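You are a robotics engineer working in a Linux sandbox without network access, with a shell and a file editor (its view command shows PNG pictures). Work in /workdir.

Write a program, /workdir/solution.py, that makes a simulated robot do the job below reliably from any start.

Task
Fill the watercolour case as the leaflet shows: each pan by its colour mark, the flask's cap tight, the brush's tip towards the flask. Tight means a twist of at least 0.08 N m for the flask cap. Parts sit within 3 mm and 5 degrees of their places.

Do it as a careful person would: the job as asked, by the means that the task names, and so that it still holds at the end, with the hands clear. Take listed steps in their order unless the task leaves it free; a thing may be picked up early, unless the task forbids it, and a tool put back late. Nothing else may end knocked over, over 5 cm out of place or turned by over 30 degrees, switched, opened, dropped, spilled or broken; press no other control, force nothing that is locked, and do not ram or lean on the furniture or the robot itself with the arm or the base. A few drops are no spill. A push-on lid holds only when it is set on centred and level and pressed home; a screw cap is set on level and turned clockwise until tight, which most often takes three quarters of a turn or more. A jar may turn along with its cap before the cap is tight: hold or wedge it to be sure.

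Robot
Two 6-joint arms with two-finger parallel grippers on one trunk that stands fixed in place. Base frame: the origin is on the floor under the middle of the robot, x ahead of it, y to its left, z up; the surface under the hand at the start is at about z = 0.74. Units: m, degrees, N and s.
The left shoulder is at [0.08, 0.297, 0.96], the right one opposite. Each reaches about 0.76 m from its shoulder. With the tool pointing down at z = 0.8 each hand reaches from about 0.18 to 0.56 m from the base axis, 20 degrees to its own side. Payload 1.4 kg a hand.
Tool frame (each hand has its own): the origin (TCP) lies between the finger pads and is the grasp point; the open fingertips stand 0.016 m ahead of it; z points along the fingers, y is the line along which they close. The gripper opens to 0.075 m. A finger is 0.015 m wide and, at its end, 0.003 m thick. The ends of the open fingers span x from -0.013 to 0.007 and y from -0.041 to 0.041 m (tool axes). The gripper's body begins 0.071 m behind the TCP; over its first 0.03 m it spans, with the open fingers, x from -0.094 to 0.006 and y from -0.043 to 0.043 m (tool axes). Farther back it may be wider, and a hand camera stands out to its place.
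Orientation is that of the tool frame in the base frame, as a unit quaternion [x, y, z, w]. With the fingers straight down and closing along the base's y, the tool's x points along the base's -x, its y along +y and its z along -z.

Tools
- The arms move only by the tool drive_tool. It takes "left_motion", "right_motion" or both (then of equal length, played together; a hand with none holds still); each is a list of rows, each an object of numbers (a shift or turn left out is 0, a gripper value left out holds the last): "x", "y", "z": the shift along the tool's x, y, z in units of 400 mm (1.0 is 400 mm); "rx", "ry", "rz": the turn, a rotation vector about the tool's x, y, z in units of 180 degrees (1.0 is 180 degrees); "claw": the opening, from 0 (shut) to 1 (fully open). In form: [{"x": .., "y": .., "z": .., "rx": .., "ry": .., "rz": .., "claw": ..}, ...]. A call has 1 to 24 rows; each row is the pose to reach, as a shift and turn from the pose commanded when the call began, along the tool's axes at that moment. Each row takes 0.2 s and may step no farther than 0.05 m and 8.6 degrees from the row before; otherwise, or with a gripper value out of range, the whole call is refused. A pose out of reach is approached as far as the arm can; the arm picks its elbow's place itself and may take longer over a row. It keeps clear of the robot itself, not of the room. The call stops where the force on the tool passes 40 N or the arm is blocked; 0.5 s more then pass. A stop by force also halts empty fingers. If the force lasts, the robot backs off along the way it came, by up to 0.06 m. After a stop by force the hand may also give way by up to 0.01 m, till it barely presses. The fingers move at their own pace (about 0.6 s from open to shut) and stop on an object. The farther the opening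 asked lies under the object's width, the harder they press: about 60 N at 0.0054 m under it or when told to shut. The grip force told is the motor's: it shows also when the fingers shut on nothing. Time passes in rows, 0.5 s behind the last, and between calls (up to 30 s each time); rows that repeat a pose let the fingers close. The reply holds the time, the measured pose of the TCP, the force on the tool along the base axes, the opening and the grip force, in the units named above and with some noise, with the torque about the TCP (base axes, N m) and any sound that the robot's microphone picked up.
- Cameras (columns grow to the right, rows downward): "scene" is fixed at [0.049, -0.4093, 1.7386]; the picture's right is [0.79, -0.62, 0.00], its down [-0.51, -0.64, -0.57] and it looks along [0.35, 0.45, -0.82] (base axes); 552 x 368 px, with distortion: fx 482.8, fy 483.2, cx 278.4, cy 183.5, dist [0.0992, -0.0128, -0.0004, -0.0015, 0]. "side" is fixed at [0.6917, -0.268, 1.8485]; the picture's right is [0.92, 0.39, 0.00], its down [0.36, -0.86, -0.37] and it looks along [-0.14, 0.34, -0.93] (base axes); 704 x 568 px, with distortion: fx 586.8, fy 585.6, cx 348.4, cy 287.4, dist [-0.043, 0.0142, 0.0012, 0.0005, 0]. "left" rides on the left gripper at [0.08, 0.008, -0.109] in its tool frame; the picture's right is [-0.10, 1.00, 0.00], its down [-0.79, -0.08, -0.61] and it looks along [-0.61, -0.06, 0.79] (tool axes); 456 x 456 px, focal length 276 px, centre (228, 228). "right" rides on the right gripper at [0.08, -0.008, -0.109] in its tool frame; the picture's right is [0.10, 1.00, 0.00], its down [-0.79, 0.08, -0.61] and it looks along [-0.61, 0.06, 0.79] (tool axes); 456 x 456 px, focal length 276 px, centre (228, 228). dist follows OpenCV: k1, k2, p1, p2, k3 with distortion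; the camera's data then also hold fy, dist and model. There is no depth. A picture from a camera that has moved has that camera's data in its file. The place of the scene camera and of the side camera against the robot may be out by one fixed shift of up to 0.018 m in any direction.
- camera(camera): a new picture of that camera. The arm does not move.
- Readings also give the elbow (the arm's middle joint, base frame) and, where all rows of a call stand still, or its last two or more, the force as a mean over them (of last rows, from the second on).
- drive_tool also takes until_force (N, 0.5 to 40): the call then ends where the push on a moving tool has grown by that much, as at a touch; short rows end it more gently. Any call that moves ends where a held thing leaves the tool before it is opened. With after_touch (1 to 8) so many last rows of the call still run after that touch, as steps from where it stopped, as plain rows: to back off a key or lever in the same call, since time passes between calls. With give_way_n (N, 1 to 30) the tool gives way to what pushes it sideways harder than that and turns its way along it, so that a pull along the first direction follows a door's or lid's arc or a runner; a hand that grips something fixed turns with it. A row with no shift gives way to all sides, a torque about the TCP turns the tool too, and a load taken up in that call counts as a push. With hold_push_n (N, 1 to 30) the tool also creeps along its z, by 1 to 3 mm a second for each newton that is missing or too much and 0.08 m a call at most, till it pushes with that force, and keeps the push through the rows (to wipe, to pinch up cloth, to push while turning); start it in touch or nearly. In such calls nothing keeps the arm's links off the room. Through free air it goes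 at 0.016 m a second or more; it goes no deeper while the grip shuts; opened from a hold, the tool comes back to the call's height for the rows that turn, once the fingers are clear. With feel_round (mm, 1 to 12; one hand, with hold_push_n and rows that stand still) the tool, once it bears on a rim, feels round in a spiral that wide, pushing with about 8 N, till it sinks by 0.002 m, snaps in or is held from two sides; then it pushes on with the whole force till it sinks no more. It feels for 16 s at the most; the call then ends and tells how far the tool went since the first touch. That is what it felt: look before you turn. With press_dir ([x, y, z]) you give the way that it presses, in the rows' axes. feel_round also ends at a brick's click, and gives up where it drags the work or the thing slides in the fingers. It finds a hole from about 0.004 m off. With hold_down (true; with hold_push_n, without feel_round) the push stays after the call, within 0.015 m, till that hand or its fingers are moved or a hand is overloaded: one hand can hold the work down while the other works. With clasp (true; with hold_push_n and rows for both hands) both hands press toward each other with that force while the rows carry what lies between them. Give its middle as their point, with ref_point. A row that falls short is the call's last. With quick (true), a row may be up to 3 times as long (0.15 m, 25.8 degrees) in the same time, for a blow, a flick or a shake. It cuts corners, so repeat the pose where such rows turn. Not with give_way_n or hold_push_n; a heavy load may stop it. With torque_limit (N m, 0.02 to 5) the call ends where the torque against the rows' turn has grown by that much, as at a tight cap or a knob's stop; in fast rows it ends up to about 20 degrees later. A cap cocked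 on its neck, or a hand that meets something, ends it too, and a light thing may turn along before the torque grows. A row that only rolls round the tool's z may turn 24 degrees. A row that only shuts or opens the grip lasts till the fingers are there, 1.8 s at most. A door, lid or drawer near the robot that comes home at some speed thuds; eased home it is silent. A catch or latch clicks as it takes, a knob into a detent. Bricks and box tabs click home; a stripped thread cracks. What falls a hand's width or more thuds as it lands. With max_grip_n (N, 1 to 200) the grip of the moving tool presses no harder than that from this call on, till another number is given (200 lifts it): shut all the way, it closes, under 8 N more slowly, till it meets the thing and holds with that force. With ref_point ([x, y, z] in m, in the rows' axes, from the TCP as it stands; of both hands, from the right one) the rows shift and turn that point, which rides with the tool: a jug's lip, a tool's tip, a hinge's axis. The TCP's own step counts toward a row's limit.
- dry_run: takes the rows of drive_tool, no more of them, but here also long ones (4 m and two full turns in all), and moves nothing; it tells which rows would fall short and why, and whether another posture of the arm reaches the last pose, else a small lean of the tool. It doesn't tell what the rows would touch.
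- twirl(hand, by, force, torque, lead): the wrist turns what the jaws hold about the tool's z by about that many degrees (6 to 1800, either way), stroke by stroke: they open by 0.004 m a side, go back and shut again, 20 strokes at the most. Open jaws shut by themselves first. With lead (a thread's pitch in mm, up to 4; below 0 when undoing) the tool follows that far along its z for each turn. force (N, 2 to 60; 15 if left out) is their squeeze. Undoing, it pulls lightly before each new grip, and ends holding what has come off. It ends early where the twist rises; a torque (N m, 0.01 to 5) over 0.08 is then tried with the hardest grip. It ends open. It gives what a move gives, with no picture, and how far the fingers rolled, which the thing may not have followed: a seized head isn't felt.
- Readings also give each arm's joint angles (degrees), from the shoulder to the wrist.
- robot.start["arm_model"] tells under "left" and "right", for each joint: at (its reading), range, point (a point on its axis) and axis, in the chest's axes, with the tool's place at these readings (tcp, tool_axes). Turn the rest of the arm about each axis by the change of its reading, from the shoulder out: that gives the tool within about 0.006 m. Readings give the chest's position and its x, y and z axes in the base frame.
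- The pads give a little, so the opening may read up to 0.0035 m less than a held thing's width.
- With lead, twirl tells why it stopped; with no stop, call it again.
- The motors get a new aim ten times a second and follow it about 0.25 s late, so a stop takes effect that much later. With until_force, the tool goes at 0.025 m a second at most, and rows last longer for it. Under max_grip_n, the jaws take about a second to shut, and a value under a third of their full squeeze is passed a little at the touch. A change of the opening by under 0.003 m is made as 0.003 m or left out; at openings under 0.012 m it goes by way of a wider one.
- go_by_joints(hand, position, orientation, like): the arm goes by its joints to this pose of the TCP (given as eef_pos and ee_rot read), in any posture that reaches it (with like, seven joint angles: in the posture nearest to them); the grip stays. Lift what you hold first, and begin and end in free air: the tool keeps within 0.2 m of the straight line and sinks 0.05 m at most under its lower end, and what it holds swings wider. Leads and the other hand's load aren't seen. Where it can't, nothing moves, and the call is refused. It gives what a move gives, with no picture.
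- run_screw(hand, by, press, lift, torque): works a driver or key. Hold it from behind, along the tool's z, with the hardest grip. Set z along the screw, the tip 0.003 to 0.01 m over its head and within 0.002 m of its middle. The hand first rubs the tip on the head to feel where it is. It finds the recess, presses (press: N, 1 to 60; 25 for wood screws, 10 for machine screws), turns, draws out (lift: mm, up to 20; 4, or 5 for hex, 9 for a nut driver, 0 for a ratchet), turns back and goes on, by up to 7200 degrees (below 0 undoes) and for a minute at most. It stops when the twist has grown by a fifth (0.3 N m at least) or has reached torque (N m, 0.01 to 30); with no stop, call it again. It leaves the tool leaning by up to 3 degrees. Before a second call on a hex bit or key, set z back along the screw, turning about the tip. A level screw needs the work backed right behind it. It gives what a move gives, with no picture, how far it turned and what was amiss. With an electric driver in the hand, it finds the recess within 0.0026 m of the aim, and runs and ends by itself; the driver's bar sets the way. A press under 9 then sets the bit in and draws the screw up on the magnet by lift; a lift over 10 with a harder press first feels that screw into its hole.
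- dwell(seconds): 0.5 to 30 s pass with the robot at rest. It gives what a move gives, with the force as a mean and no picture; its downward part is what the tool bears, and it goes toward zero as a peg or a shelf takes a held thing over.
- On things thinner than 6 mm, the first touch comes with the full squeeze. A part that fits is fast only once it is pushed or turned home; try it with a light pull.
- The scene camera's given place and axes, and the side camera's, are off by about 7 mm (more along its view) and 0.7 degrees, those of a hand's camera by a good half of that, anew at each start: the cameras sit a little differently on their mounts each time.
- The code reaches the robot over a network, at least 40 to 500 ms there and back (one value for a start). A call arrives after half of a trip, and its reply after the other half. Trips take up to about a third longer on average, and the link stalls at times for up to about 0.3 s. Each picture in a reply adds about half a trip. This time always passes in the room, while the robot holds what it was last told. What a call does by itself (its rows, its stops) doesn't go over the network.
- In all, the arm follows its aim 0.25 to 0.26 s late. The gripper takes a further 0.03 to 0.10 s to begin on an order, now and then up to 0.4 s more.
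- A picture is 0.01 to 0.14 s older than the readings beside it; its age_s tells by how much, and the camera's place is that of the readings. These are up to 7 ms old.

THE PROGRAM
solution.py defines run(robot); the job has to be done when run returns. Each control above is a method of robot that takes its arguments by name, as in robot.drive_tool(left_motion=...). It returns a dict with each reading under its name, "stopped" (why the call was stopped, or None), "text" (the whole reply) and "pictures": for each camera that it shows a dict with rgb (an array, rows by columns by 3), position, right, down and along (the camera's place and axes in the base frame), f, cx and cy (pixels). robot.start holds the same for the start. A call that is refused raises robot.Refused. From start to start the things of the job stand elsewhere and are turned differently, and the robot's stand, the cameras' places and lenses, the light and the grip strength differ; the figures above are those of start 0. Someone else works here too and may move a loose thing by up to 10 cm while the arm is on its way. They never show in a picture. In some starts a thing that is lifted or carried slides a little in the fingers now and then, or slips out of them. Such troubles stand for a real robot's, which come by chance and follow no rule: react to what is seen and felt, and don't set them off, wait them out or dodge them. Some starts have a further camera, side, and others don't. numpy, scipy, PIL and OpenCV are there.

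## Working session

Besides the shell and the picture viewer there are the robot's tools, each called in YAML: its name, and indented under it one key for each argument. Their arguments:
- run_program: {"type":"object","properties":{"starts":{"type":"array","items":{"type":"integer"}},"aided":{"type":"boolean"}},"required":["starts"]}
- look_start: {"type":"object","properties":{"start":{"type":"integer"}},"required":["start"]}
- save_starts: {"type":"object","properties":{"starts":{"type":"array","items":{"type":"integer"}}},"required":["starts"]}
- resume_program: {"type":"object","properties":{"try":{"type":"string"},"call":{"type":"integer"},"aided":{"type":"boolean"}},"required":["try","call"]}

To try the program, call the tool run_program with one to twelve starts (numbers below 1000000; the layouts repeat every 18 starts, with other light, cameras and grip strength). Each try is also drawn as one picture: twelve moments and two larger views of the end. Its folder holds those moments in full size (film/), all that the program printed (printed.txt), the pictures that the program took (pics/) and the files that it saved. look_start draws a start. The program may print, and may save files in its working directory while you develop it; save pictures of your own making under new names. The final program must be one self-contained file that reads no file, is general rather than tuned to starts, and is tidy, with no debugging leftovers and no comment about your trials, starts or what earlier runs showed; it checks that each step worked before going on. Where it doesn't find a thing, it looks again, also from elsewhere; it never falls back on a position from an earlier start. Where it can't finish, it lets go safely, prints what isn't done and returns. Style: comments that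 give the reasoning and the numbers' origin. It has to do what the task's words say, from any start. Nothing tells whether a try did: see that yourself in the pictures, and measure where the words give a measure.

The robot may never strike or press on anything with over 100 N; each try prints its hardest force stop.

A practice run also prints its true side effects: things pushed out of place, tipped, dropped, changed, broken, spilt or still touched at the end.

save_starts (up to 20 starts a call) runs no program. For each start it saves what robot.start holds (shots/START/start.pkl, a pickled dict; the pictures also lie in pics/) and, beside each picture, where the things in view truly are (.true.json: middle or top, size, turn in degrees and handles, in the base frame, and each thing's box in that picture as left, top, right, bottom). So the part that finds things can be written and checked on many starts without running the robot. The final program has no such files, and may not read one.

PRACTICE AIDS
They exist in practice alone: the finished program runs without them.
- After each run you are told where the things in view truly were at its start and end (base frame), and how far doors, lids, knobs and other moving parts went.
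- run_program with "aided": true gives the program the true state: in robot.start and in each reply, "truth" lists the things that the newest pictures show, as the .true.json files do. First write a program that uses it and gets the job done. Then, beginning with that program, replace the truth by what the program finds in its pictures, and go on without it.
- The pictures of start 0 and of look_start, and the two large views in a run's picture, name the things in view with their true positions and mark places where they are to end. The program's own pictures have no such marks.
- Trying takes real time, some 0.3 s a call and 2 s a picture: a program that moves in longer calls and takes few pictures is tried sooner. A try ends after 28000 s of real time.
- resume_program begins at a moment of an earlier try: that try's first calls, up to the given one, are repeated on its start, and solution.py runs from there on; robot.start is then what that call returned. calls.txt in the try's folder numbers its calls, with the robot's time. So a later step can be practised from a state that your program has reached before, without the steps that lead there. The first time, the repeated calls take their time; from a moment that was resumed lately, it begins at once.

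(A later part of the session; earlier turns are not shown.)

```bash
cd /workdir; cat parts/p3_models.py parts/p4_hand.py
```

```text
# ---------------------------------------------------------------- the kit, measured in close pictures
# Each thing's frame has its origin under its middle, on the surface that it stands on.

TABLE = 0.74

CASE_HALF, CASE_INNER, FLOOR, RIM = (125 * MM, 85 * MM), (117.9 * MM, 77.9 * MM), 12.4 * MM, 20 * MM
SOCKET, SOCKET_HALF, SOCKET_INNER, SOCKET_TOP = (88 * MM, 30 * MM), (21.5 * MM,) * 2, (16.5 * MM,) * 2, 23.9 * MM

INSERT_HALF, PLATE = (80 * MM, 54 * MM), 6 * MM
POCKETS = [(x * MM, y * MM) for y in (25, -25) for x in (-54, -18, 18, 54)]      # in the leaflet's order
POCKET_HALF = (11 * MM, 16.5 * MM)
MARK_Y, MARK_HALF = 48 * MM, (10.5 * MM, 4 * MM)
INSERT_PLACE = shift(-30 * MM, 18 * MM, FLOOR)            # where its holes lie over the pins
HOLES, HOLE_RADIUS = [(-36 * MM, -1 * MM), (70 * MM, 3 * MM)], 3.1 * MM
TAB_HALF, TAB_TOP = (4 * MM, 12 * MM), 22 * MM

PAN_HALF, PAN_RIM, PAN_TOP, PAINT_HALF = (10.5 * MM, 16 * MM), 14 * MM, 15 * MM, (9.1 * MM, 14.5 * MM)
BAND_HALF, BAND_FOOT, BAND_TOP = (10.6 * MM, 16.1 * MM), 7.2 * MM, 13.2 * MM
FLASK_HALF, SHOULDER, FLASK_TOP, NECK_RADIUS, MOUTH_RADIUS = (16 * MM,) * 2, 38 * MM, 48 * MM, 10.4 * MM, 7.2 * MM
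CAP_RADIUS, CAP_TOP, CAP_SEAT = 14.5 * MM, 14 * MM, 38 * MM

# The brush's frame lies on its axis, halfway along it, with x towards the tip.
BRUSH_PLACE, CRADLES = shift(-17.2 * MM, -58 * MM, 25 * MM), (-54.5 * MM, 11.7 * MM)
BRUSH_HALF, HANDLE_END, FERRULE_END, BRUSH_ON_REST = (77.5 * MM, 5 * MM), 28.5 * MM, 53.5 * MM, 17 * MM


def add_walls(edges, centre, outer, inner, top, part, step):
    """The insides of four walls on the case's floor; upright faces are darker than level ones."""
    for out in SIDES:
        edges.side((*centre, top), inner, out, UP, 'red', part, [faces(-out)], step=step)
        edges.side((*centre, FLOOR), inner, out, -out, 'red', part, [faces(-out)], step=step, trim=3 * MM)
        half = np.where(out[:2], np.subtract(outer, inner) / 2, outer)
        edges.box((*(centre + out[:2] * np.add(outer, inner) / 2), (top + FLOOR) / 2), (*half, (top - FLOOR) / 2))


def case_edges():
    edges = Edges().rectangle((0, 0, RIM), CASE_HALF, True, 'red', 'rim', step=6 * MM, trim=7 * MM)
    add_walls(edges, (0, 0), CASE_HALF, CASE_INNER, RIM, 'walls', 8 * MM)
    add_walls(edges, SOCKET, SOCKET_HALF, SOCKET_INNER, SOCKET_TOP, 'socket', 3 * MM)
    for out in SIDES:
        edges.side((0, 0, 2.7 * MM), CASE_HALF, out, UP, 'red', 'foot', [faces(out)], step=12 * MM, trim=7 * MM)
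        edges.side((*SOCKET, SOCKET_TOP), SOCKET_HALF, out, UP, 'red', 'socket', [faces(out)], trim=3 * MM)
        edges.side((*SOCKET, FLOOR), SOCKET_HALF, out, out, 'red', 'socket', [faces(out)], trim=3 * MM)
    return edges.done()


def insert_edges():
    edges = Edges().rectangle((0, 0, PLATE), INSERT_HALF, True, 'blue', 'outline', trim=6 * MM, step=4 * MM)
    for x, y in POCKETS:
        edges.rectangle((x, y, PLATE), POCKET_HALF, False, 'blue', 'pockets', step=4 * MM)
        edges.rectangle((x, np.sign(y) * MARK_Y, PLATE + 0.3 * MM), MARK_HALF, False, 'white', 'marks', step=4 * MM)
    for x, y in HOLES:
        edges.circle((x, y, PLATE), HOLE_RADIUS, False, 'blue', 'holes', 12)
    return edges.box((0, 0, (TAB_TOP + PLATE) / 2), (TAB_HALF[0] + MM, TAB_HALF[1] + MM, (TAB_TOP - PLATE) / 2 + MM)).done()


def pan_edges():
    """The paint stands 1 mm proud of a white rim; below that a painted band runs round the white body."""
    edges, spacing = Edges(), dict(trim=2 * MM, step=2.5 * MM)
    for out in SIDES:
        edges.side((0, 0, PAN_RIM), PAINT_HALF, out, out, 'white', 'paint', [out], **spacing)
        edges.side((0, 0, BAND_TOP), BAND_HALF, out, UP - out, 'white', 'rim', [out], **spacing)
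        edges.side((0, 0, PAN_TOP), PAINT_HALF, out, out, 'white', 'paint', [-out, out + 0.8 * UP], **spacing)
        edges.side((0, 0, PAN_RIM), PAN_HALF, out, -out, 'white', 'rim', [-out, out + 0.8 * UP], **spacing)
        edges.side((0, 0, BAND_FOOT), BAND_HALF, out, -UP, 'white', 'band', [faces(out, 0.35)], **spacing)
        edges.side((0, 0, 1 * MM), PAN_HALF, out, UP, 'white', 'foot', [faces(out, 0.35)], **spacing)
    return edges.done()


def flask_edges():
    """The corners are rounded, so the outline lies some tenths of a millimetre inside the full size."""
    edges = Edges().rectangle((0, 0, SHOULDER), (15.8 * MM,) * 2, True, 'blue', 'shoulder', trim=3 * MM)
    for out in SIDES:
        edges.side((0, 0, 1.3 * MM), FLASK_HALF, out, UP, 'cold', 'body', [faces(out)], trim=3 * MM)
        for aside in (np.cross(UP, out), np.cross(out, UP)):
            corner = (out + aside) * 15.5 * MM
            edges.line(corner + 4 * MM * UP, corner + 34 * MM * UP, -aside - out, 'cold', 'body', [faces(out), -aside])
    edges.circle(FLASK_TOP * UP, MOUTH_RADIUS, False, 'blue', 'neck', 24)
    edges.circle(FLASK_TOP * UP, NECK_RADIUS, True, 'blue', 'neck', 24, lambda out: [faces(out)])
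    return edges.box((0, 0, 43 * MM), (9 * MM, 9 * MM, 4 * MM)).done()


def cap_edges():
    """The smooth top is 0.5 mm narrower than the ribs."""
    return Edges().circle(CAP_TOP * UP, CAP_RADIUS - 0.5 * MM, True, 'white', 'top', 48).done()


def brush_edges():
    """As seen from along its z; the handle tapers over its last 14 mm to a radius of 2.7 mm."""
    edges, (end, radius) = Edges(), BRUSH_HALF
    for s in (1, -1):
        edges.line((14 * MM - end, s * radius, 0), (HANDLE_END, s * radius, 0), (0, -s, 0), 'crimson', 'handle', step=4 * MM)
        edges.line((-end, s * 2.7 * MM, 0), (14 * MM - end, s * radius, 0), (0, -s, 0), 'crimson', 'handle')
    across = dict(step=0.5 * MM, trim=0)
    edges.line((HANDLE_END, -2 * MM, 4.8 * MM), (HANDLE_END, 2 * MM, 4.8 * MM), (-1, 0, 0), 'crimson', 'ferrule', **across)
    edges.line((FERRULE_END, -2 * MM, 4.3 * MM), (FERRULE_END, 2 * MM, 4.3 * MM), (-1, 0, 0), 'white', 'ferrule', **across)
    return edges.line((-end, -MM, 0), (-end, MM, 0), (1, 0, 0), 'crimson', 'end', **across).done()


def finger_edges(gap):
    """The fingers' outlines against a bright ground, in the tool's frame."""
    edges = Edges()
    for s in (1, -1):
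        def at(x, out, z):
            return np.array([x * MM, s * (gap / 2 + out * MM), z * MM])
        back = [at(6, 3.4, 12.5), at(6, 5.7, -1), at(6, 7.7, -12), at(6, 10.6, -19), at(6, 16.4, -33)]
        for a, b in zip(back, back[1:]):
            edges.line(a, b, (0, s, 0), 'red', 'back', (), 1.5 * MM, 0)
        edges.line(at(-6, 0.1, 15.8), at(-25.5, 0.55, -4.1), (0, -s, 0), 'red', 'face', (), 1.5 * MM, 0)
        edges.line(at(5.5, 0.6, 16.2), at(5.5, 1.6, 16.2), (1, 0, 1), 'red', 'tip', (), 0.3 * MM, 0)
    edges.done().when[:] = -UP            # the camera is behind the tips
    return edges


def finger_hulls(gap):
    """Each finger as two convex pieces: a triangular plate, straight on the camera's side, that thickens upward."""
    sections = [(16.5, -6, 3), (-15, -36, 8.5), (-71, -88, 32)]          # z, x of the slanted edge, thickness
    return [np.array([(x * MM, s * (gap / 2 + out * MM), z * MM) for z, far, thick in pair
                      for x, out in ((6.5, 0), (6.5, thick), (far, 0), (far, 3))])
            for s in (1, -1) for pair in zip(sections, sections[1:])]


class Kind:
    """A kind of thing: its edges, its size, the boxes that fingers must keep off, how it is searched for
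    (in which channel, at what height and cell size) and after which turn it looks the same. A part named
    as telling shows which end is which."""

    def __init__(self, edges, half, height, solids, channel, top, cell, period=np.pi, telling=None):
        self.edges, self.half, self.height = edges, np.array(half), height
        self.solids = solids or [((0, 0, height / 2), (*half, height / 2))]
        self.channel, self.top, self.cell, self.period, self.telling = channel, top, cell, period, telling
        ticks = [np.linspace(-h, h, 2 + int(h / (6 * MM))) for h in half]
        self.footprint = np.array(list(itertools.product(*ticks, [0.0])))

    def yaws(self, span):
        """Turns within span either way, so close that no edge is more than a cell off."""
        step = 1.5 * self.cell / norm(self.half)
        count = int(min(span, self.period / 2) / step + 0.5)
        return np.arange(-count, count + 1) * step


CASE_SOLIDS = (case_edges().boxes + [((x, BRUSH_PLACE[1, 3], 18 * MM), (3 * MM, 8 * MM, 6.3 * MM)) for x in CRADLES]
               + [(apply(INSERT_PLACE, (*hole, 6 * MM)), (2.6 * MM, 2.6 * MM, 6 * MM)) for hole in HOLES])
TAB_SOLID = ((0, 0, (TAB_TOP + PLATE) / 2), (*TAB_HALF, (TAB_TOP - PLATE) / 2))
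FLASK_SOLIDS = [((0, 0, SHOULDER / 2), (*FLASK_HALF, SHOULDER / 2)), ((0, 0, FLASK_TOP / 2), (9 * MM, 9 * MM, FLASK_TOP / 2))]
# The brush's rest, in the frame of the brush that lies on it: a plate and two notched blocks.
REST_SOLIDS = [(np.array(centre) * MM, np.array(half) * MM) for centre, half in (
    ((-8, 0, -14.5), (45, 16, 2.5)), ((-41, 0, -7), (3, 9, 6)), ((25, 0, -7), (3, 9, 6)))]

CASE = Kind(case_edges(), CASE_HALF, SOCKET_TOP, CASE_SOLIDS, 'red', RIM, 4 * MM, telling='socket')
INSERT = Kind(insert_edges(), INSERT_HALF, PLATE, [TAB_SOLID], 'white', PLATE, 2.5 * MM, telling='holes')
PAN = Kind(pan_edges(), PAN_HALF, PAN_TOP, None, 'white', PAN_RIM, 1 * MM)
FLASK = Kind(flask_edges(), FLASK_HALF, FLASK_TOP, FLASK_SOLIDS, 'blue', SHOULDER, 1.5 * MM, np.pi / 2)
CAP = Kind(cap_edges(), (CAP_RADIUS,) * 2, CAP_TOP, None, 'white', CAP_TOP, 1.5 * MM, 1e-9)
BRUSH = Kind(brush_edges(), BRUSH_HALF, BRUSH_HALF[1], [((0, 0, 0), (*BRUSH_HALF, BRUSH_HALF[1]))],
             'crimson', 0.0, 2 * MM, 2 * np.pi, 'ferrule')
REST = Kind(None, (53 * MM, 16 * MM), 0.0, REST_SOLIDS, None, None, None)


# ---------------------------------------------------------------- one arm with its camera

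class Calibration:
    """What lies between an arm's readings and the truth: an offset for each joint, the camera's place on
    its mount and the table's height. It is found from views of the case, which is known to stand level
    on the table, and from the look of the fingers."""

    # The task names errors of 2 to 6 degrees at the tool, and about 4 mm and 0.4 degrees at the mount.
    SPREAD = np.r_[[1.5 * DEG] * 6, [4 * MM] * 3, [0.5 * DEG] * 3, 4 * MM]
    PLAY = 0.12 * DEG            # the joints' backlash, which no offset accounts for

    def __init__(self, side, given_mount):
        self.side, self.given_mount = side, given_mount
        self.values, self.gain = np.zeros(13), np.ones(3)
        self.views, self.fingers, self.anchors = [], None, {}

    @property
    def mount(self):
        return from_vec(self.values[6:12]) @ self.given_mount

    def tool(self, q):
        """True pose of the tool at these joint readings."""
        return shift(z=self.values[12]) @ forward(self.side, q + self.values[:6])

    def readings(self, T):
        """Joint readings at which the tool truly is at T."""
        return joints_for(self.side, shift(z=-self.values[12]) @ T) - self.values[:6]

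    def solve(self):
        """Least squares over the views (joint readings, fit, number of the case's place at the time)."""
        places = {place: self.tool(q) @ self.mount @ fit.T for q, fit, place in self.views}
        places = {place: flat(*T[:2, 3], TABLE, yaw_of(T)) for place, T in places.items()}
        size = 13 + 3 * len(places)
        for iteration in range(8):
            normal, right = np.eye(size), np.zeros(size)
            normal[:13, :13] = np.diag(self.SPREAD ** -2)
            right[:13] = -self.values / self.SPREAD ** 2
            terms = []
            for q, fit, place in self.views:
                frames = [shift(z=self.values[12]) @ F for F in joint_frames(self.side, q + self.values[:6])]
                back, column = inv(frames[6] @ self.mount @ fit.T), 13 + 3 * list(places).index(place)
                J = np.zeros((6, size))
                for joint, axis in enumerate((5, 4, 4, 4, 3, 5)):
                    J[:, joint] = adjoint(back @ frames[joint])[:, axis]
                J[:, 6:12], J[:3, 12] = adjoint(back @ frames[6]), back[:3, 2]
                J[:, column:column + 3] = -np.eye(6)[:, (0, 1, 5)]
                terms.append((J, to_vec(back @ places[place]), fit.covariance() + self.PLAY ** 2 * J[:, :6] @ J[:, :6].T))
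            if self.fingers:
                J = np.zeros((6, size))
                J[:, 6:12] = np.eye(6)
                terms.append((J, to_vec(inv(self.mount @ self.fingers.T)), self.fingers.covariance()))
            for place in self.anchors.keys() & places.keys():      # where the other arm has seen the case
                column = 13 + 3 * list(places).index(place)
                miss = to_vec(inv(places[place]) @ self.anchors[place])[[0, 1, 5]]
                terms.append((np.eye(size)[column:column + 3], miss, np.diag([5 * MM, 5 * MM, 1 * DEG]) ** 2))
            for J, miss, covariance in terms:
                weight = np.linalg.inv(covariance)
                if iteration > 2:          # by now a view that still disagrees is a wrong one
                    weight /= 1 + miss @ weight @ miss / 20
                normal += J.T @ weight @ J
                right += J.T @ weight @ miss
            step = np.linalg.solve(normal, right)
            self.values = self.values + step[:13]
            places = {place: T @ flat(x, y, 0, yaw)
                      for (place, T), (x, y, yaw) in zip(places.items(), step[13:].reshape(-1, 3))}
        self.misses = np.array([miss for _, miss, _ in terms if len(miss) == 6])


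class Hand:
    """Moves one arm in true poses. The rows of a call count from the last command, so that is kept here."""

    # Friction leaves each joint about this far short of its command, so it is led by as much.
    LEAD = np.array([0.2, 0.7, 0.5, 0.35, 0.3, 0.35]) * DEG
    FULL_GAP = 0.075
    BODY_ROW = 312               # the gripper's body fills the hand camera's picture from here down

    def __init__(self, robot, side):
        self.robot, self.side = robot, side
        self.outward = 1 if side == 'left' else -1
        self.take(robot.dwell(seconds=0.5))
        self.command, self.astray = self.read, False
        given = Picture(robot.camera(camera=side)['pictures'][side]).given
        self.calibration = Calibration(side, inv(self.read) @ given)

    def take(self, reply):
        self.reply = reply
        self.read = pose(Rotation.from_quat(reply[self.side + '_ee_rot']).as_matrix(), reply[self.side + '_eef_pos'])
        self.q, self.gap = joints_for(self.side, self.read), reply[self.side + '_finger_gap']

    def call(self, control, **arguments):
        """Use a control that leaves the command unknown."""
        self.take(control(**arguments))
        self.command, self.astray = self.read, True

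    @property
    def pose(self):
        return self.calibration.tool(self.q)

    def azimuth(self, p):
        return np.arctan2(*(np.asarray(p)[:2] - ARM_BASE[self.side][:2])[::-1])

    def margin(self, T):
        """Angle to the nearest joint limit at one true pose or a stack of them."""
        q = self.calibration.readings(T)
        return np.minimum(q - JOINT_LOW, JOINT_HIGH - q).min(-1)

    def drive(self, commands, gap=None, **options):
        """Send the commands (poses as read) in as few calls as may be. False if the arm was stopped."""
        steps = []
        for T in commands:          # a row may step 0.05 m and 8.6 degrees
            last = steps[-1] if steps else self.command
            change = to_vec(inv(last) @ T)
            count = 1 + int(max(norm(change[:3]) / 0.048, norm(change[3:]) / (8 * DEG)))
            steps += [between(last, T, (k + 1) / count) for k in range(count)]
        while steps:
            batch, steps = steps[:20], steps[20:]          # 20 rows stay under half a turn
            rows = [dict(zip(('x', 'y', 'z', 'rx', 'ry', 'rz'),
                             map(float, to_vec(inv(self.command) @ T).round(7) / np.repeat((0.4, np.pi), 3))))
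                    for T in batch]
            if gap is not None:
                rows[0]['claw'] = float(np.clip(gap / self.FULL_GAP, 0, 1))
            self.take(self.robot.drive_tool(**{self.side + '_motion': rows}, **options))
            if self.reply['stopped']:
                self.command, self.astray = self.read, True
                return False
            self.command = batch[-1]
        return True

    def fingers(self, gap):
        self.drive([self.command], gap)

    def follow(self, path, gap=None, **options):
        """Go along true poses, each joint led by its friction in the way that it has to move."""
        commands, before = [], self.q
        for q in self.calibration.readings(np.array(path)):
            lead = self.LEAD * np.clip((q - before) / (0.15 * DEG), -1, 1)
            commands.append(forward(self.side, np.clip(q + lead, JOINT_LOW, JOINT_HIGH)))
            before = q
        return self.drive(commands + commands[-1:], gap, **options)

    def move(self, *goals, speed=0.1, gap=None, **options):
        """In straight lines through the goals at about that many metres a second; a row takes 0.2 s."""
        path = [self.pose]
        for T in goals:
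            start = path[-1]
            change = to_vec(inv(start) @ T)
            count = 1 + int(max(norm(change[:3]), 0.25 * norm(change[3:])) / (0.2 * speed))
            path += [between(start, T, (k + 1) / count) for k in range(count)]
        return self.follow(path[1:], gap, **options)

    def lifted(self, T, rise):
        """T raised; where that would overstretch the arm it is also drawn towards the shoulder."""
        inward = unit(ARM_BASE[self.side][:2] - T[:2, 3])
        raised = np.array([shift(*inward * back, max(rise, 0.0)) @ T for back in np.arange(0, 0.1, 0.004)])
        return raised[np.argmax(self.margin(raised) >= min(self.margin(T), 10 * DEG) - 1e-6)]

    def rise(self, by, speed=0.1):
        """Straight up into free air, where go_by_joints can make a lost command known again."""
        done = self.move(self.lifted(self.pose, by), speed=speed)
        if self.astray:
            T = self.read
            try:
                self.take(self.robot.go_by_joints(
                    hand=self.side, position=T[:3, 3].tolist(), like=list(self.reply[self.side + '_joint angles']),
                    orientation=Rotation.from_matrix(T[:3, :3]).as_quat().tolist()))
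                self.command, self.astray = T, False
            except self.robot.Refused:
                pass
        return done

    def route(self, T, height):
        """A way to T with evenly turning joints and with the TCP at that height or above."""
        start = self.pose
        ends = [self.lifted(end, height - end[2, 3]) for end in (start, T)]
        q = self.calibration.readings(np.array(ends))
        count = 1 + int(max(abs(q[1] - q[0]).max() / (7 * DEG), norm(ends[1][:3, 3] - ends[0][:3, 3]) / 0.035))
        across = [self.calibration.tool(q[0] + (q[1] - q[0]) * k / count) for k in range(count + 1)]
        across = [self.lifted(step, height - step[2, 3]) for step in across]
        up, down = ([between(a, b, share) for share in np.linspace(0, 1, 2 + int(norm(a[:3, 3] - b[:3, 3]) / 0.02))[1:-1]]
                    for a, b in ((start, ends[0]), (ends[1], T)))
        path = up + across + down + [T]
        return [b for a, b in zip([start] + path, path) if norm(to_vec(inv(a) @ b)) > 1e-4] or [T]

    def travel(self, T, height=TABLE + 0.1, gap=None):
        if self.astray:
            self.rise(0.03)
        return self.follow(self.route(T, height), gap)

    def look(self):
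        """A picture from the hand, with the fingers masked and the camera's true pose in T."""
        picture = Picture(self.robot.camera(camera=self.side)['pictures'][self.side], self.calibration)
        picture.clear[self.BODY_ROW:] = 0
        for hull in finger_hulls(self.gap):       # an unknown mount may be off by 7 mm, or 14 pixels
            picture.cover(apply(inv(self.calibration.mount), hull), 2 if self.calibration.fingers else 14)
        return picture
```

```bash
cd /workdir; cat parts/p5_find.py
```

```text
# ---------------------------------------------------------------- finding things

# The paints as the hand cameras show them, against a grey table, in the leaflet's order.
PAINTS = {'yellow': (215, 182, 42), 'orange': (200, 105, 42), 'red': (185, 55, 55), 'purple': (132, 75, 166),
          'blue': (55, 85, 172), 'green': (58, 132, 62), 'brown': (98, 62, 42), 'black': (48, 48, 51)}
TABLE_GREY = 70.0
KINDS = {'case': CASE, 'insert': INSERT, 'flask': FLASK, 'cap': CAP, 'brush': BRUSH, 'rest': REST,
         **dict.fromkeys(PAINTS, PAN)}


def patch(centre, half):
    return np.array([(centre[0] + x * half[0], centre[1] + y * half[1], centre[2])
                     for x in (-1, -0.5, 0, 0.5, 1) for y in (-1, -0.5, 0, 0.5, 1)])


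def paint_distances(colour):
    """How unlike each paint a colour is. Shade scales a paint by a quarter or so, glare adds white to it."""
    distances = []
    for paint in np.array(list(PAINTS.values()), float):
        scatter = np.eye(3) * (4 + 0.04 * norm(paint)) ** 2 + np.outer(paint, paint) * 0.22 ** 2 + 25.0 ** 2
        distances.append((colour - paint) @ np.linalg.solve(scatter, colour - paint))
    return np.sqrt(distances)


def looks_right(picture, kind, fit):
    """Whether the thing inside the fitted edges has the colour of its kind; a pan's paint is noted."""
    spots = {CASE: patch((0, 0, FLOOR), (0.11, 0.07)), INSERT: patch((0, 0, PLATE), (0.072, 0.005)),
             PAN: patch((0, 0, PAN_TOP), (0.006, 0.011)), FLASK: patch((0, 0, SHOULDER), (0.014, 0.014)),
             CAP: patch((0, 0, CAP_TOP), (0.008, 0.008)), BRUSH: patch((-0.02, 0, 0), (0.04, 0.003))}[kind]
    if kind is CASE:       # the floor may be covered by the insert, the rim never is
        spots = CASE.edges.points[CASE.edges.parts == 'rim'] * (0.97, 0.96, 1)
    colour = picture.colour(apply(fit.T, spots))
    if colour is None:
        return False
    red, green, blue = fit.colour = colour
    if kind is PAN:
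        fit.unlike = dict(zip(PAINTS, paint_distances(colour)))
        return min(fit.unlike.values()) < 4
    white = colour.min() > max(0.68 * colour.max(), 70)
    return {CASE: red > 1.45 * blue, INSERT: white, CAP: white, FLASK: blue > 1.15 * red, BRUSH: red > 1.8 * green}[kind]


def facing(T):
    """The brush's frame rolled so that its z points to the camera: it looks the same from all sides."""
    eye = inv(T)[:3, 3]
    return T @ turn('x', np.arctan2(-eye[1], eye[2]))


def fit_thing(picture, kind, T, slack=(8 * MM, 0.2), unsure=None, reaches=(4, 2.5, 1.5, 1.5)):
    """Fit a thing near T (camera frame). slack is the doubt about its place and turn in its own plane,
    unsure that about its height and tilt, which by default is the camera's own."""
    height, tilt = unsure or ((1.5 * MM, 0.5 * DEG) if picture.calibration.fingers else (15 * MM, 3 * DEG))
    sigma = np.array([slack[0], slack[0], height, tilt, tilt, slack[1]])
    if kind is BRUSH:
        T = facing(T)
    fit = fit_edges(picture, kind.edges, T, sigma, reaches)
    fit.world = picture.T @ fit.T
    if kind is BRUSH:
        axis = fit.world[:3, 0]
        fit.world = flat(*fit.world[:3, 3], np.arctan2(axis[1], axis[0])) @ turn('y', -np.arcsin(axis[2]))
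        fit.T = inv(picture.T) @ fit.world
    return fit


def agrees(fit, part, least=0.6):
    good, count = fit.parts.get(part, (0, 0))
    return count >= 5 and good >= least * count


def spot(picture, kind, guess, span, turns=np.pi, keep=2):
    """All convincing fits of that kind within span and turns of the guess (base frame), the best first."""
    fits = []
    for T in search_edges(picture, kind, inv(picture.T) @ guess, span, kind.yaws(turns), keep):
        big = kind in (CASE, INSERT)
        fit = fit_thing(picture, kind, T, reaches=(6, 4, 2.5, 1.5, 1.5) if big else (2.5, 1.5, 1.5))
        if big and turns > np.pi / 2:           # their outlines fit either way round
            twin = fit_thing(picture, kind, fit.T @ turn('z', np.pi))
            fit = max(fit, twin, key=lambda f: np.dot(f.parts.get(kind.telling, (0, 0)), (2, -1)))
        if kind.telling and turns > np.pi / 2 and not agrees(fit, kind.telling):
            continue
        if fit.share > 0.7 and fit.whole > (0.25 if big else 0.6) and looks_right(picture, kind, fit):
            fits.append(fit)
    return sorted(fits, key=lambda f: -f.count * f.share)


def viewpoints(hand, target, heights, row=125):
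    """Poses within easy reach from which the target shows at that row, above the fingertips. They keep
    short of x = 0.62 m, as the leaflet stands behind the things. Each comes with a cost."""
    found = []
    for height, swing, lean, side_lean in itertools.product(
            heights, np.arange(-70, 71, 17.5) * DEG, np.arange(0, 38, 7.5) * DEG, (-14 * DEG, 0, 14 * DEG)):
        T = tool_pose((0, 0, height), hand.azimuth(target) + swing, lean, side_lean)
        camera = T @ hand.calibration.mount
        ray = camera[:3, :3] @ (0, (row - 228) / 276, 1)
        distance = (target[2] - camera[2, 3]) / ray[2]
        T[:2, 3] = target[:2] - (camera[:3, 3] + distance * ray)[:2]
        if hand.margin(T) > 10 * DEG and 0.15 < T[0, 3] < 0.62 and hand.outward * T[1, 3] > -0.17:
            found.append((distance + 0.15 * (lean + abs(side_lean)) + 0.05 * abs(swing), T))
    return sorted(found, key=lambda entry: entry[0])


class Scene:
    """Both hands, and where each thing was last seen."""

    HIGH = 1.0         # from this height a pan is 15 pixels wide, and eight views cover an arm's reach
    SCAN = [(50, 0.25, 0), (5, 0.25, 0), (-40, 0.25, 0), (-45, 0.38, 10), (-5, 0.38, 10), (35, 0.38, 10),
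            (15, 0.5, 24), (-25, 0.5, 24)]        # azimuth outward, distance from the arm's base, lean

    def __init__(self, robot):
        self.hands = [Hand(robot, 'left'), Hand(robot, 'right')]
        self.at, self.case_moves = {}, 0
        self.placed = set()          # the things that sit in their places, and so go where the case goes
        self.places = {'insert': INSERT_PLACE, **{name: INSERT_PLACE @ shift(*xy) for name, xy in zip(PAINTS, POCKETS)},
                       'flask': shift(*SOCKET, FLOOR), 'cap': shift(*SOCKET, FLOOR + CAP_SEAT), 'brush': BRUSH_PLACE}

    def set_case(self, T):
        self.at['case'] = level(T)
        self.at.update({name: self.at['case'] @ self.places[name] for name in self.placed})

    def bodies(self, *but):
        """Corners of what may hide the case or the insert."""
        found = []
        for name, T in self.at.items():
            kind = KINDS[name]
            if name not in (*but, 'case', 'rest'):
                found += [apply(T, box_corners(*solid)) for solid in kind.solids]
                found += [apply(T, box_corners((0, 0, PLATE / 2), (*kind.half, PLATE / 2)))] * (kind is INSERT)
        return found

    def post(self, hand, azimuth, distance, lean=0):
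        heading = hand.outward * azimuth * DEG
        p = ARM_BASE[hand.side][:2] + distance * np.array([np.cos(heading), np.sin(heading)])
        return tool_pose((*p, self.HIGH), heading, lean * DEG)

    def use(self, hand):
        """Get the other hand out of the way."""
        for other in self.hands:
            rest = self.post(other, *self.SCAN[0])
            if other is not hand and norm(other.pose[:3, 3] - rest[:3, 3]) > 0.04:
                other.travel(rest, TABLE + 0.14)

    def nearer(self, name):
        return min(self.hands, key=lambda hand: norm(self.at[name][:2, 3] - ARM_BASE[hand.side][:2]))

    def scan(self, swing=0):
        """Pictures of the whole table. Most of what they show is its dark grey top, which sets each
        camera's brightness and colour balance."""
        pictures = []
        for hand in self.hands[::-1]:
            self.use(hand)
            for azimuth, distance, lean in self.SCAN:
                hand.travel(self.post(hand, azimuth + swing, distance, lean), TABLE + 0.14, Hand.FULL_GAP)
                pictures.append(hand.look())
            own = [picture.raw[:180:4, ::4] for picture in pictures[-len(self.SCAN):]]
            hand.calibration.gain = TABLE_GREY / np.median(own, (0, 1, 2))
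        return pictures

    @staticmethod
    def sightings(pictures, kind, z=TABLE):
        """Fits of that kind anywhere on the table in these pictures, the best first."""
        fits = []
        for picture in pictures:
            ray = picture.T[:3, :3] @ picture.rays((228, 130))
            middle = picture.T[:3, 3] + ray * (z - picture.T[2, 3]) / ray[2]
            for fit in spot(picture, kind, flat(*middle, 0), 0.3, keep=10 if kind is PAN else 3):
                fit.quality = fit.share * fit.whole - norm(fit.T[:3, 3])
                if 0.12 < fit.world[0, 3] < 0.9 and abs(fit.world[1, 3]) < 0.72:
                    fits.append(fit)
        return sorted(fits, key=lambda f: -f.quality)

    def note(self, pictures, names):
        """Take the places of these things from a scan; those that it doesn't show are forgotten."""
        for name in names:
            self.at.pop(name, None)
        for name in ('case', 'insert', 'flask', 'cap', 'brush'):
            if name in names:
                fits = self.sightings(pictures, KINDS[name], TABLE + BRUSH_ON_REST * (name == 'brush'))
                for fit in [fit for fit in fits if not self.taken(name, fit)][:1]:
                    self.at[name] = level(fit.world)
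        if 'brush' in self.at:
            self.at.setdefault('rest', self.at['brush'])
        wanted = [name for name in PAINTS if name in names]
        if wanted:
            groups = []          # the sightings of one pan each
            for fit in self.sightings(pictures, PAN):
                same = [group for group in groups if norm(group[0].world[:2, 3] - fit.world[:2, 3]) < 0.022]
                if same:
                    same[0].append(fit)
                elif not self.taken(wanted[0], fit):
                    groups.append([fit])
            # Glare makes a paint look like another in one view or two, but no two pans have the same.
            cost = np.array([[np.mean(np.sort([fit.unlike[name] for fit in group])[:2]) for name in wanted]
                             for group in groups]).reshape(-1, len(wanted))
            quality = np.array([group[0].quality for group in groups])[:, None]
            for k, n in zip(*linear_sum_assignment(np.minimum(cost, 5) - 3 * quality)):
                if cost[k, n] < 3.5:
                    self.at[wanted[n]] = level(groups[k][0].world)

    def taken(self, name, fit):
        """Whether another small thing is known to be where this fit is."""
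        return any(norm(T[:2, 3] - fit.world[:2, 3]) < 0.015 for other, T in self.at.items()
                   if other != name and KINDS[other] in (PAN, FLASK, CAP))

    def see_case(self, picture, span=0.04):
        """Find the case in the picture, also where it has been pushed aside."""
        fits = spot(picture.without(self.bodies()), CASE, self.at['case'], span, 8 * DEG, 4)
        if not fits:
            fits = spot(picture, CASE, self.at['case'], 0.15)
            self.case_moves += bool(fits)
        if fits:
            self.set_case(flat(*fits[0].world[:2, 3], TABLE, yaw_of(fits[0].world)))
        return fits[0] if fits else None

    def view_case(self, hand):
        """A look at the whole case."""
        self.use(hand)
        for _, T in viewpoints(hand, self.at['case'][:3, 3], TABLE + np.array([0.17, 0.24]))[:40:13]:
            hand.travel(T, gap=Hand.FULL_GAP)
            if self.see_case(hand.look()):
                return True
        return False

    def learn_from_case(self, hand, picture):
        fit = self.see_case(picture)
        if fit and fit.share > 0.8:
            hand.calibration.views.append((picture.q, fit, self.case_moves))
            hand.calibration.solve()
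            self.set_case(flat(*(picture.T @ fit.T)[:2, 3], TABLE, yaw_of(picture.T @ fit.T)))

    def calibrate(self, count):
        """Each hand looks at the case in postures as unlike as may be. The nearer one goes first and
        tells the other where the case is, as no view shows an offset of the first joint."""
        first = self.nearer('case')
        for hand in sorted(self.hands, key=lambda hand: hand is not first):
            self.use(hand)
            if hand is not first:
                hand.calibration.anchors[self.case_moves] = self.at['case']
            views = viewpoints(hand, self.at['case'][:3, 3], TABLE + np.array([0.11, 0.17, 0.24]))
            choices = [T for cost, T in views if cost < views[0][0] + 0.2]
            q = joints_for(hand.side, np.array(choices)) * (1, 1, 0.7, 0.7, 1, 0.3)
            chosen = [0]
            while len(chosen) < count:
                chosen.append(norm(q[:, None] - q[chosen]).min(1).argmax())
            for k in chosen[:1] + sorted(chosen[1:], key=lambda k: q[k, 5]):
                hand.travel(choices[k], gap=Hand.FULL_GAP)
                self.learn_from_case(hand, hand.look())
            self.see_fingers(hand)

    def see_fingers(self, hand, gap=0.035):
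        """The dark fingers show best in front of the case's bright floor; they tell where the camera sits."""
        outline = box_corners((0, 0, RIM), (*CASE_INNER, 0))

        def spill(T):
            """How far the fingers reach beyond the floor, as the camera sees it."""
            eye, points = (apply(inv(self.at['case']) @ T, p) for p in (hand.calibration.mount[:3, 3], finger_edges(gap).points))
            behind = eye + (points - eye) * (RIM - eye[2]) / (points - eye)[:, 2:]
            return (abs(behind[:, :2]) - CASE_INNER).max()

        views = viewpoints(hand, self.at['case'][:3, 3], TABLE + np.array([0.1, 0.13, 0.17]), row=235)
        for _, T in sorted(views, key=lambda view: view[0] + 10 * max(spill(view[1]), -0.02))[:12:4]:
            hand.travel(T, gap=gap)
            picture = hand.look()
            picture.clear[:] = 0
            floor = picture.project(apply(inv(picture.T) @ self.at['case'], outline))
            cv2.fillConvexPoly(picture.clear, cv2.convexHull(np.rint(floor).astype(np.int32)), 1)
            fit = fit_edges(picture, finger_edges(hand.gap), inv(hand.calibration.mount),
                            np.repeat((5 * MM, 0.4 * DEG), 3), (10, 6, 3, 1.5, 1.5))
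            if fit.share > 0.8 and fit.count > 70 and agrees(fit, 'tip'):
                fit.information += np.diag(np.repeat((0, (0.2 * DEG) ** -2), 3))
                hand.calibration.fingers = fit
                hand.calibration.solve()
                return

    def survey(self):
        """Find everything, and learn the arms' errors on the way."""
        names = [name for name in KINDS if name != 'rest']
        for swing in (0, 20, -20):
            pictures = self.scan(swing)
            if 'case' not in self.at:
                self.note(pictures, ['case'])
            if 'case' in self.at:
                if not all(hand.calibration.views for hand in self.hands):
                    self.calibrate(7)
                self.note(pictures, [name for name in names if name not in self.at])
            if all(name in self.at for name in names):
                break

    def see_base(self, picture, place, hidden=()):
        """Bring the case's pose up to date from a close picture, by whichever of case and insert tells
        better where that place in it is. They have 0.5 mm of play between them."""
        found = []
        for name in ('case', 'insert') if 'insert' in self.placed else ('case',):
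            view = picture.without(self.bodies(*(['insert'] if name == 'insert' else [])) + list(hidden))
            guesses = search_edges(view, KINDS[name], inv(picture.T) @ self.at[name], 0.02, KINDS[name].yaws(4 * DEG), 1)
            for T in [inv(picture.T) @ self.at[name]] + guesses:
                fit = fit_thing(view, KINDS[name], T, reaches=(8, 5, 2.5, 1.5, 1.5))
                if fit.share > 0.7 and fit.count >= 25:
                    offset = inv(INSERT_PLACE) if name == 'insert' else np.eye(4)
                    J = adjoint(inv(offset @ place))[:2]
                    on_insert = abs(place[:2, 3] - INSERT_PLACE[:2, 3]).max() < 0.06
                    doubt = np.sqrt(np.trace(J @ fit.covariance() @ J.T)) + 0.5 * MM * ((name == 'insert') != on_insert)
                    found.append((doubt / fit.share ** 2, level(fit.world @ offset)))
        doubt, T = min(found, key=lambda entry: entry[0], default=(np.inf, None))
        if doubt < 3 * MM:
            self.set_case(T)
        return doubt < 3 * MM

    def see(self, picture, name, span, turns):
        """Update the place of a loose thing from this picture."""
        kind = KINDS[name]
        fits = spot(picture, kind, level(self.at[name]), span, turns, 2 + int(span / 0.02))
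        if kind is PAN:
            fits = [fit for fit in fits if fit.unlike[name] < min(fit.unlike.values()) + 1.2]
        for fit in fits:
            if span < 0.03 or not self.taken(name, fit):
                self.at[name] = level(fit.world)
                return True
        return False

    def see_askew(self, picture, name, span=0.012):
        """Update the pose of a thing that may be tilted, or higher or lower than was thought."""
        kind, near = KINDS[name], inv(picture.T) @ level(self.at[name])
        starts = [near] + search_edges(picture, kind, near, span, kind.yaws(10 * DEG), 2)
        tips = [np.eye(4)] + [turn(axis, s * np.arcsin(PLATE / 2 / kind.half[k])) for k, axis in enumerate('yx') for s in (1, -1)]
        top = shift(z=kind.top)
        fits = [fit_thing(picture, kind, T @ top @ tip @ inv(top), (3 * MM, 0.1), (3 * MM, 5 * DEG), (3, 2, 1.5, 1.5))
                for T in starts for tip in tips]
        fit = max(fits, key=lambda fit: fit.count * fit.share)
        if fit.share > 0.5 and fit.count >= 15 and looks_right(picture, kind, fit):
            self.at[name] = fit.world
            return fit
        return None

    def search(self, hand, name):
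        """Look for a thing that is no longer where it was: from above that place, then everywhere."""
        for _, T in viewpoints(hand, self.at[name][:3, 3], TABLE + np.array([0.17, 0.22]))[:30:20]:
            hand.travel(T, gap=Hand.FULL_GAP)
            if self.see(hand.look(), name, 0.16, np.pi):
                return True
        for swing in (0, 20):
            self.note(self.scan(swing), [name])
            if name in self.at:
                return True
        return False
```

```bash
cd /workdir; cat parts/p6_plan.py
```

```text
# ---------------------------------------------------------------- choosing grasps, free spots and ways

FINGERTIP, TIP_HALF = 16 * MM, 6 * MM        # the tips' flat ends lie this far ahead of the TCP


def grasp_pose(tips, heading, lean):
    """The tool with the middle of its pads over the point tips, and its lowest corner at that point's height."""
    T = tool_pose((0, 0, 0), heading, lean)
    T[:2, 3] = tips[:2] - 11 * MM * T[:2, 2]
    T[2, 3] = tips[2] + FINGERTIP * np.cos(lean) + TIP_HALF * abs(np.sin(lean))
    return T


class Grasps:
    """Ways to hold a kind of thing, as tool poses in its frame. The fingers always close square on its
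    sides, but they may lean in their own plane, which adds reach at the cost of a flatter view."""

    def __init__(self, options, leans=range(-10, 41, 5)):
        rows = [(grasp_pose(np.array(tips) * MM, heading * DEG, lean * DEG), roll * DEG, width * MM, lean,
                 cost + (lean / 22) ** 2 + (roll / 40) ** 2) for tips, heading, width, cost, roll in options for lean in leans]
        self.upright, rolls, self.width, self.lean, self.cost = map(np.array, zip(*rows))
        self.taken = np.array([turn('x', roll) for roll in rolls]) @ self.upright     # a round handle can be taken from aside


def square_options(height, half, long_cost=0.0):
    return [((0, 0, height), heading, 2 * half[heading % 180 == 0] / MM, long_cost * (heading % 180 == 0), 0)
            for heading in (0, 90, 180, 270)]


WALL_MIDDLE, WALL = np.add(CASE_HALF, CASE_INNER) / 2 / MM, (CASE_HALF[0] - CASE_INNER[0]) / MM
GRASPS = {
    # A pan's foot goes 6 mm into its pocket, the flask's 11.5 mm into its socket.
    PAN: Grasps(square_options(5.5, PAN_HALF, 0.3)),
    FLASK: Grasps(square_options(18, FLASK_HALF)),
    INSERT: Grasps(square_options(PLATE / MM + 2.5, TAB_HALF, 1.0)),
    CAP: Grasps([((0, 0, 3.5), heading, 2 * CAP_RADIUS / MM, 0, 0) for heading in range(0, 360, 30)]),
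    # Between the notches of the rest and of the cradles, or by the ferrule where that is nearer.
    BRUSH: Grasps([((x, 0, -depth), heading, 10, (x > 20) + (depth < 6), roll) for x in (-14, -4, 6, 47) for depth in (7, 4.5)
                   for heading in (0, 180) for roll in range(-60, 61, 10)], range(-10, 41, 10)),
    # The case is dragged by a wall, best near the wall's middle.
    CASE: Grasps([((*xy, FLOOR / MM + 1.5), heading + back, WALL, (norm(xy) / 110) ** 2, 0) for s in (1, -1) for back in (0, 180)
                  for heading, spots in ((0, [(x, s * WALL_MIDDLE[1]) for x in range(-100, 101, 25)]),
                                         (90, [(s * WALL_MIDDLE[0], y) for y in range(-60, 61, 30)])) for xy in spots]),
}


@functools.cache
def gripper_points(gap):
    """Points on the fingers, the gripper's body and the camera, and the extra room that each should have."""
    fingers = []
    for z in (16, 12, 8, 4, 0, -5, -10, -16, -24, -34, -46, -60):
        far, thick = np.interp(-z, (-16, 15, 71), (-6, -36, -88)), np.interp(-z, (-16, 1, 19, 43, 71), (3, 5.7, 10.6, 20, 32))
        for share in np.linspace(0, 1, 7):
            fingers += [(6 + share * (far - 6), s * (gap / MM / 2 + out), z) for s in (1, -1) for out in (0, thick + share * (3 - thick))]
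    body = list(itertools.product(np.linspace(-94, 6, 6), np.linspace(-43, 43, 5), (-71, -101)))
    camera = list(itertools.product((52, 80, 108), (-30, 0, 30), (-88, -110, -135)))
    return np.array(fingers + body + camera) * MM, np.r_[np.zeros(len(fingers)), np.full(len(body + camera), 6 * MM)]


def strain(hand, T, least=2.5 * DEG):
    """A cost for tool poses that grows near the joints' limits and is endless beyond them or across the
    middle. The elbow's last 50 degrees give only 5 cm of reach, so they count for less."""
    q = hand.calibration.readings(T)
    margin = np.minimum((q - JOINT_LOW) * (1, 1, 0.55, 1, 1, 1), JOINT_HIGH - q).min(-1)
    allowed = (margin > least) & (hand.outward * T[..., 1, 3] > -0.19)
    return np.where(allowed, (np.maximum(0, 28 * DEG - margin) / (14 * DEG)) ** 2, np.inf)


def room(poses, half, points):
    """For each level pose of a rectangle, its distance from the nearest of the points."""
    local = np.einsum('pji,pnj->pni', poses[:, :2, :2], points[None, :, :2] - poses[:, None, :2, 3])
    return norm(np.maximum(abs(local) - half, 0)).min(1)


def slide(start, end, late=0.0):
    """Level poses from start to end; the turn begins only after the share late of the way."""
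    way, angle = end[:3, 3] - start[:3, 3], wrap(yaw_of(end) - yaw_of(start))
    shares = np.linspace(0, 1, 3 + int((norm(way) + 0.15 * abs(angle)) / 0.012))
    return np.array([flat(*start[:3, 3] + way * min(1, share / (1 - late / 2)),
                          yaw_of(start) + angle * max(0, (share - late) / (1 - late))) for share in shares])


class Hold:
    """A way to take a thing: the tool's pose in its frame as it is taken and as it is to be put down at goal."""

    def __init__(self, name, hand, grasps, k, goal, cost):
        self.name, self.kind, self.hand, self.goal, self.cost = name, KINDS[name], hand, goal, cost
        self.taken, self.grasp, self.width = grasps.taken[k], grasps.upright[k], grasps.width[k]
        self.opening = self.width + 7 * MM          # 3.5 mm a side frees the thing and spares its neighbours

    @property
    def pose(self):
        """Where the held thing is."""
        return self.hand.pose @ inv(self.grasp)


class Planner(Scene):
    """What can be reached, and what is in the way."""

    SMALL = (PAN, FLASK, CAP)          # these can be set aside
    STEEPEST = {INSERT: 25, PAN: 25, FLASK: 25, CAP: 0, BRUSH: 35}      # lean for putting in; the wrist twirls about z

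    def distances(self, points, but):
        """How far each point is from the table and the things, leaving out the one named."""
        least = points[:, 2] - TABLE + 3 * MM
        for name, at in self.at.items():
            if name != but and norm(at[:2, 3] - points[0, :2]) < 0.3:
                local = apply(inv(at), points)
                for centre, half in KINDS[name].solids:
                    least = np.minimum(least, norm(np.maximum(abs(local - centre) - half, 0)))
        return least

    def clearance(self, T, gap, but):
        points, extra = gripper_points(round(gap, 3))
        return (self.distances(apply(T, points), but) - extra).min()

    def variants(self, name):
        """The thing's place in the case, in each of the turns at which it fits."""
        count = {PAN: 2, FLASK: 4, CAP: 12}.get(KINDS[name], 1)
        return np.array([self.places[name] @ turn('z', 2 * np.pi * k / count) for k in range(count)])

    def costs(self, hand, name, goals, final):
        """For each grasp the cost of taking the thing, and for each goal and grasp that of putting it there."""
        grasps = GRASPS[KINDS[name]]
        usable = abs(grasps.lean) <= (self.STEEPEST[KINDS[name]] if final else 90)
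        above = shift(z=0.02) @ goals[..., None, :, :] @ grasps.upright
        putting = (2 * strain(hand, above, 10 * DEG) if final else strain(hand, above)) + grasps.cost
        return strain(hand, self.at[name] @ grasps.taken), np.where(usable, putting, np.inf)

    def plan(self, name, goals, final, goal_costs=0.0):
        """The best Hold that takes the thing from where it is to one of the goals, or None."""
        grasps, best = GRASPS[KINDS[name]], None
        total = np.array([sum(self.costs(hand, name, goals, final)) + np.reshape(goal_costs, (-1, 1)) for hand in self.hands])
        for flat_index in np.argsort(total, None)[:600]:
            h, g, k = np.unravel_index(flat_index, total.shape)
            if total[h, g, k] >= (best.cost if best else np.inf):
                break
            hold = Hold(name, self.hands[h], grasps, k, goals[g], total[h, g, k])
            gap = min(self.clearance(self.at[name] @ hold.taken, hold.opening, name),
                      self.clearance(hold.goal @ hold.grasp, hold.opening, name))
            hold.cost += max(0, 5 * MM - gap) / (2 * MM)
            if gap > 1 * MM and (best is None or hold.cost < best.cost):
                best = hold
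        return best

    def footprints(self, but=()):
        return {name: apply(T, KINDS[name].footprint) for name, T in self.at.items() if name not in (*but, *self.placed)}

    def blockers(self, name, poses, margin):
        """The things nearer than margin to this one in any of these poses, and nearer than they are now."""
        half, now = KINDS[name].half, self.at[name][None]
        return [other for other, points in self.footprints([name]).items()
                if room(poses, half, points).min() < (margin if KINDS[other] in self.SMALL
                                                      else min(margin / 2, 0.7 * room(now, half, points)[0]))]

    def toll(self, blockers):
        """Setting a small thing aside takes a while; the others stay where they are."""
        return sum(1.0 if KINDS[name] in self.SMALL else 50.0 for name in blockers)

    def free_spots(self, name, keep_off):
        """Poses on the table within easy reach, with room for the fingers all round, and the cost of each."""
        kind, now = KINDS[name], self.at[name]
        z = TABLE + BRUSH_HALF[1] * (kind is BRUSH)
        turns = (0,) if kind is CAP else np.arange(0, 360 if kind.telling else 180, 30) * DEG
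        spots = np.array([flat(x, y, z, yaw) for x in np.arange(0.29, 0.54, 0.04) for y in np.arange(-0.52, 0.53, 0.04) for yaw in turns])
        fixed = [points for other, points in self.footprints([name]).items() if kind is not INSERT or KINDS[other] not in self.SMALL]
        space = room(spots, kind.half, np.concatenate(fixed + keep_off))
        near_edge = (spots[:, 0, 3] - abs(spots[:, 0, :2]) @ kind.half) < 0.24        # the table may begin there
        cost = 3 * norm(spots[:, :2, 3] - now[:2, 3]) + 40 * np.maximum(0, 0.04 - space) + np.where(near_edge, np.inf, 0)
        if kind is INSERT:
            cost += sum(room(spots, kind.half, points) < 0.02 for other, points in self.footprints().items() if KINDS[other] in self.SMALL)
        use = (space > 0.018) & np.isfinite(cost)
        return spots[use], cost[use]

    def ease(self, name, spots):
        """For each spot, the cost of going on from there into the case."""
        grasps, goals = GRASPS[KINDS[name]], self.at['case'] @ self.variants(name)
        return np.min([(strain(hand, spots[:, None] @ grasps.taken) + self.costs(hand, name, goals, True)[1].min(0)).min(1)
                       for hand in self.hands], 0)

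    def work_cost(self, cases):
        """For each pose of the case, how hard the steps that remain would be."""
        total = np.zeros(len(cases))
        for name in self.places.keys() & self.at.keys() - self.placed:
            goals = cases[:, None] @ self.variants(name)[:1 if name == 'cap' else None]
            costs = [self.costs(hand, name, goals, True) for hand in self.hands]
            direct = np.min([(taking + putting).min((1, 2)) for taking, putting in costs], 0)
            afresh = np.min([putting.min((1, 2)) for _, putting in costs], 0)
            weight = 0.4 if name in PAINTS else 1.0
            total += weight * np.minimum(np.minimum(direct, afresh + (8 if name == 'brush' else 3)), 40)
        return total

    def case_route(self):
        """The way to a place where both arms work on the case with their fingers about upright, and what
        stands in that way; None if it is well enough where it is."""
        now = self.at['case']
        ends = np.array([flat(x, y, TABLE, yaw_of(now) + angle * DEG) for x in (0.36, 0.39, 0.42) for y in (-0.08, -0.05, -0.02, 0.01, 0.04)
                         for angle in range(-100, 101, 10)])
        ends = ends[ends[:, 0, 3] - abs(ends[:, 0, :2]) @ CASE_HALF > 0.225]       # a corner may overhang a little
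        cost = self.work_cost(ends) + np.array([abs(wrap(yaw_of(end) - yaw_of(now))) for end in ends])
        farthest = max(0.70, now[0, 3] + abs(now[0, :2]) @ CASE_HALF + 2 * MM)      # the leaflet stands behind
        best = (self.work_cost(now[None])[0] - 1.5, None, [])
        for k in np.argsort(cost):
            for late in (0.0, 0.5) if cost[k] < best[0] else ():
                way = slide(now, ends[k], late)
                blockers = self.blockers('case', way, 0.02)
                total = cost[k] + self.toll(blockers) + 0.1 * late
                if total < best[0] and (way[:, 0, 3] + abs(way[:, 0, :2]) @ CASE_HALF).max() < farthest:
                    best = (total, way, blockers)
        return best[1:]

    def case_handle(self, way):
        """The Hold on a wall with which the case gets farthest along the way, and how far that is."""
        grasps, options = GRASPS[CASE], []
        for hand in self.hands:
            strains = strain(hand, way[:, None] @ grasps.taken)
            counts = np.cumprod(np.isfinite(strains), 0).sum(0)
            options += [(grasps.cost[k] + 0.5 * strains[:count, k].mean() + 0.5 * strains[0, k] - 8 * count / len(way), hand, k, count)
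                        for k, count in enumerate(counts) if count > 1]
        for cost, hand, k, count in sorted(options, key=lambda option: option[0]):
            hold = Hold('case', hand, grasps, k, way[count - 1], cost)
            hold.opening = 0.022
            if self.clearance(way[0] @ hold.taken, hold.opening + 4 * MM, 'case') > 3 * MM and self.wall_free(hold):
                return hold, way[:count]
        return None, None

    @staticmethod
    def wall_free(hold):
        """Whether the fingers miss the socket, the cradles and the other walls."""
        points = apply(hold.taken, gripper_points(round(hold.opening, 3))[0])
        return all(norm(np.maximum(abs(points - centre) - half, 0)).min() > 3 * MM for centre, half in CASE.solids)
```

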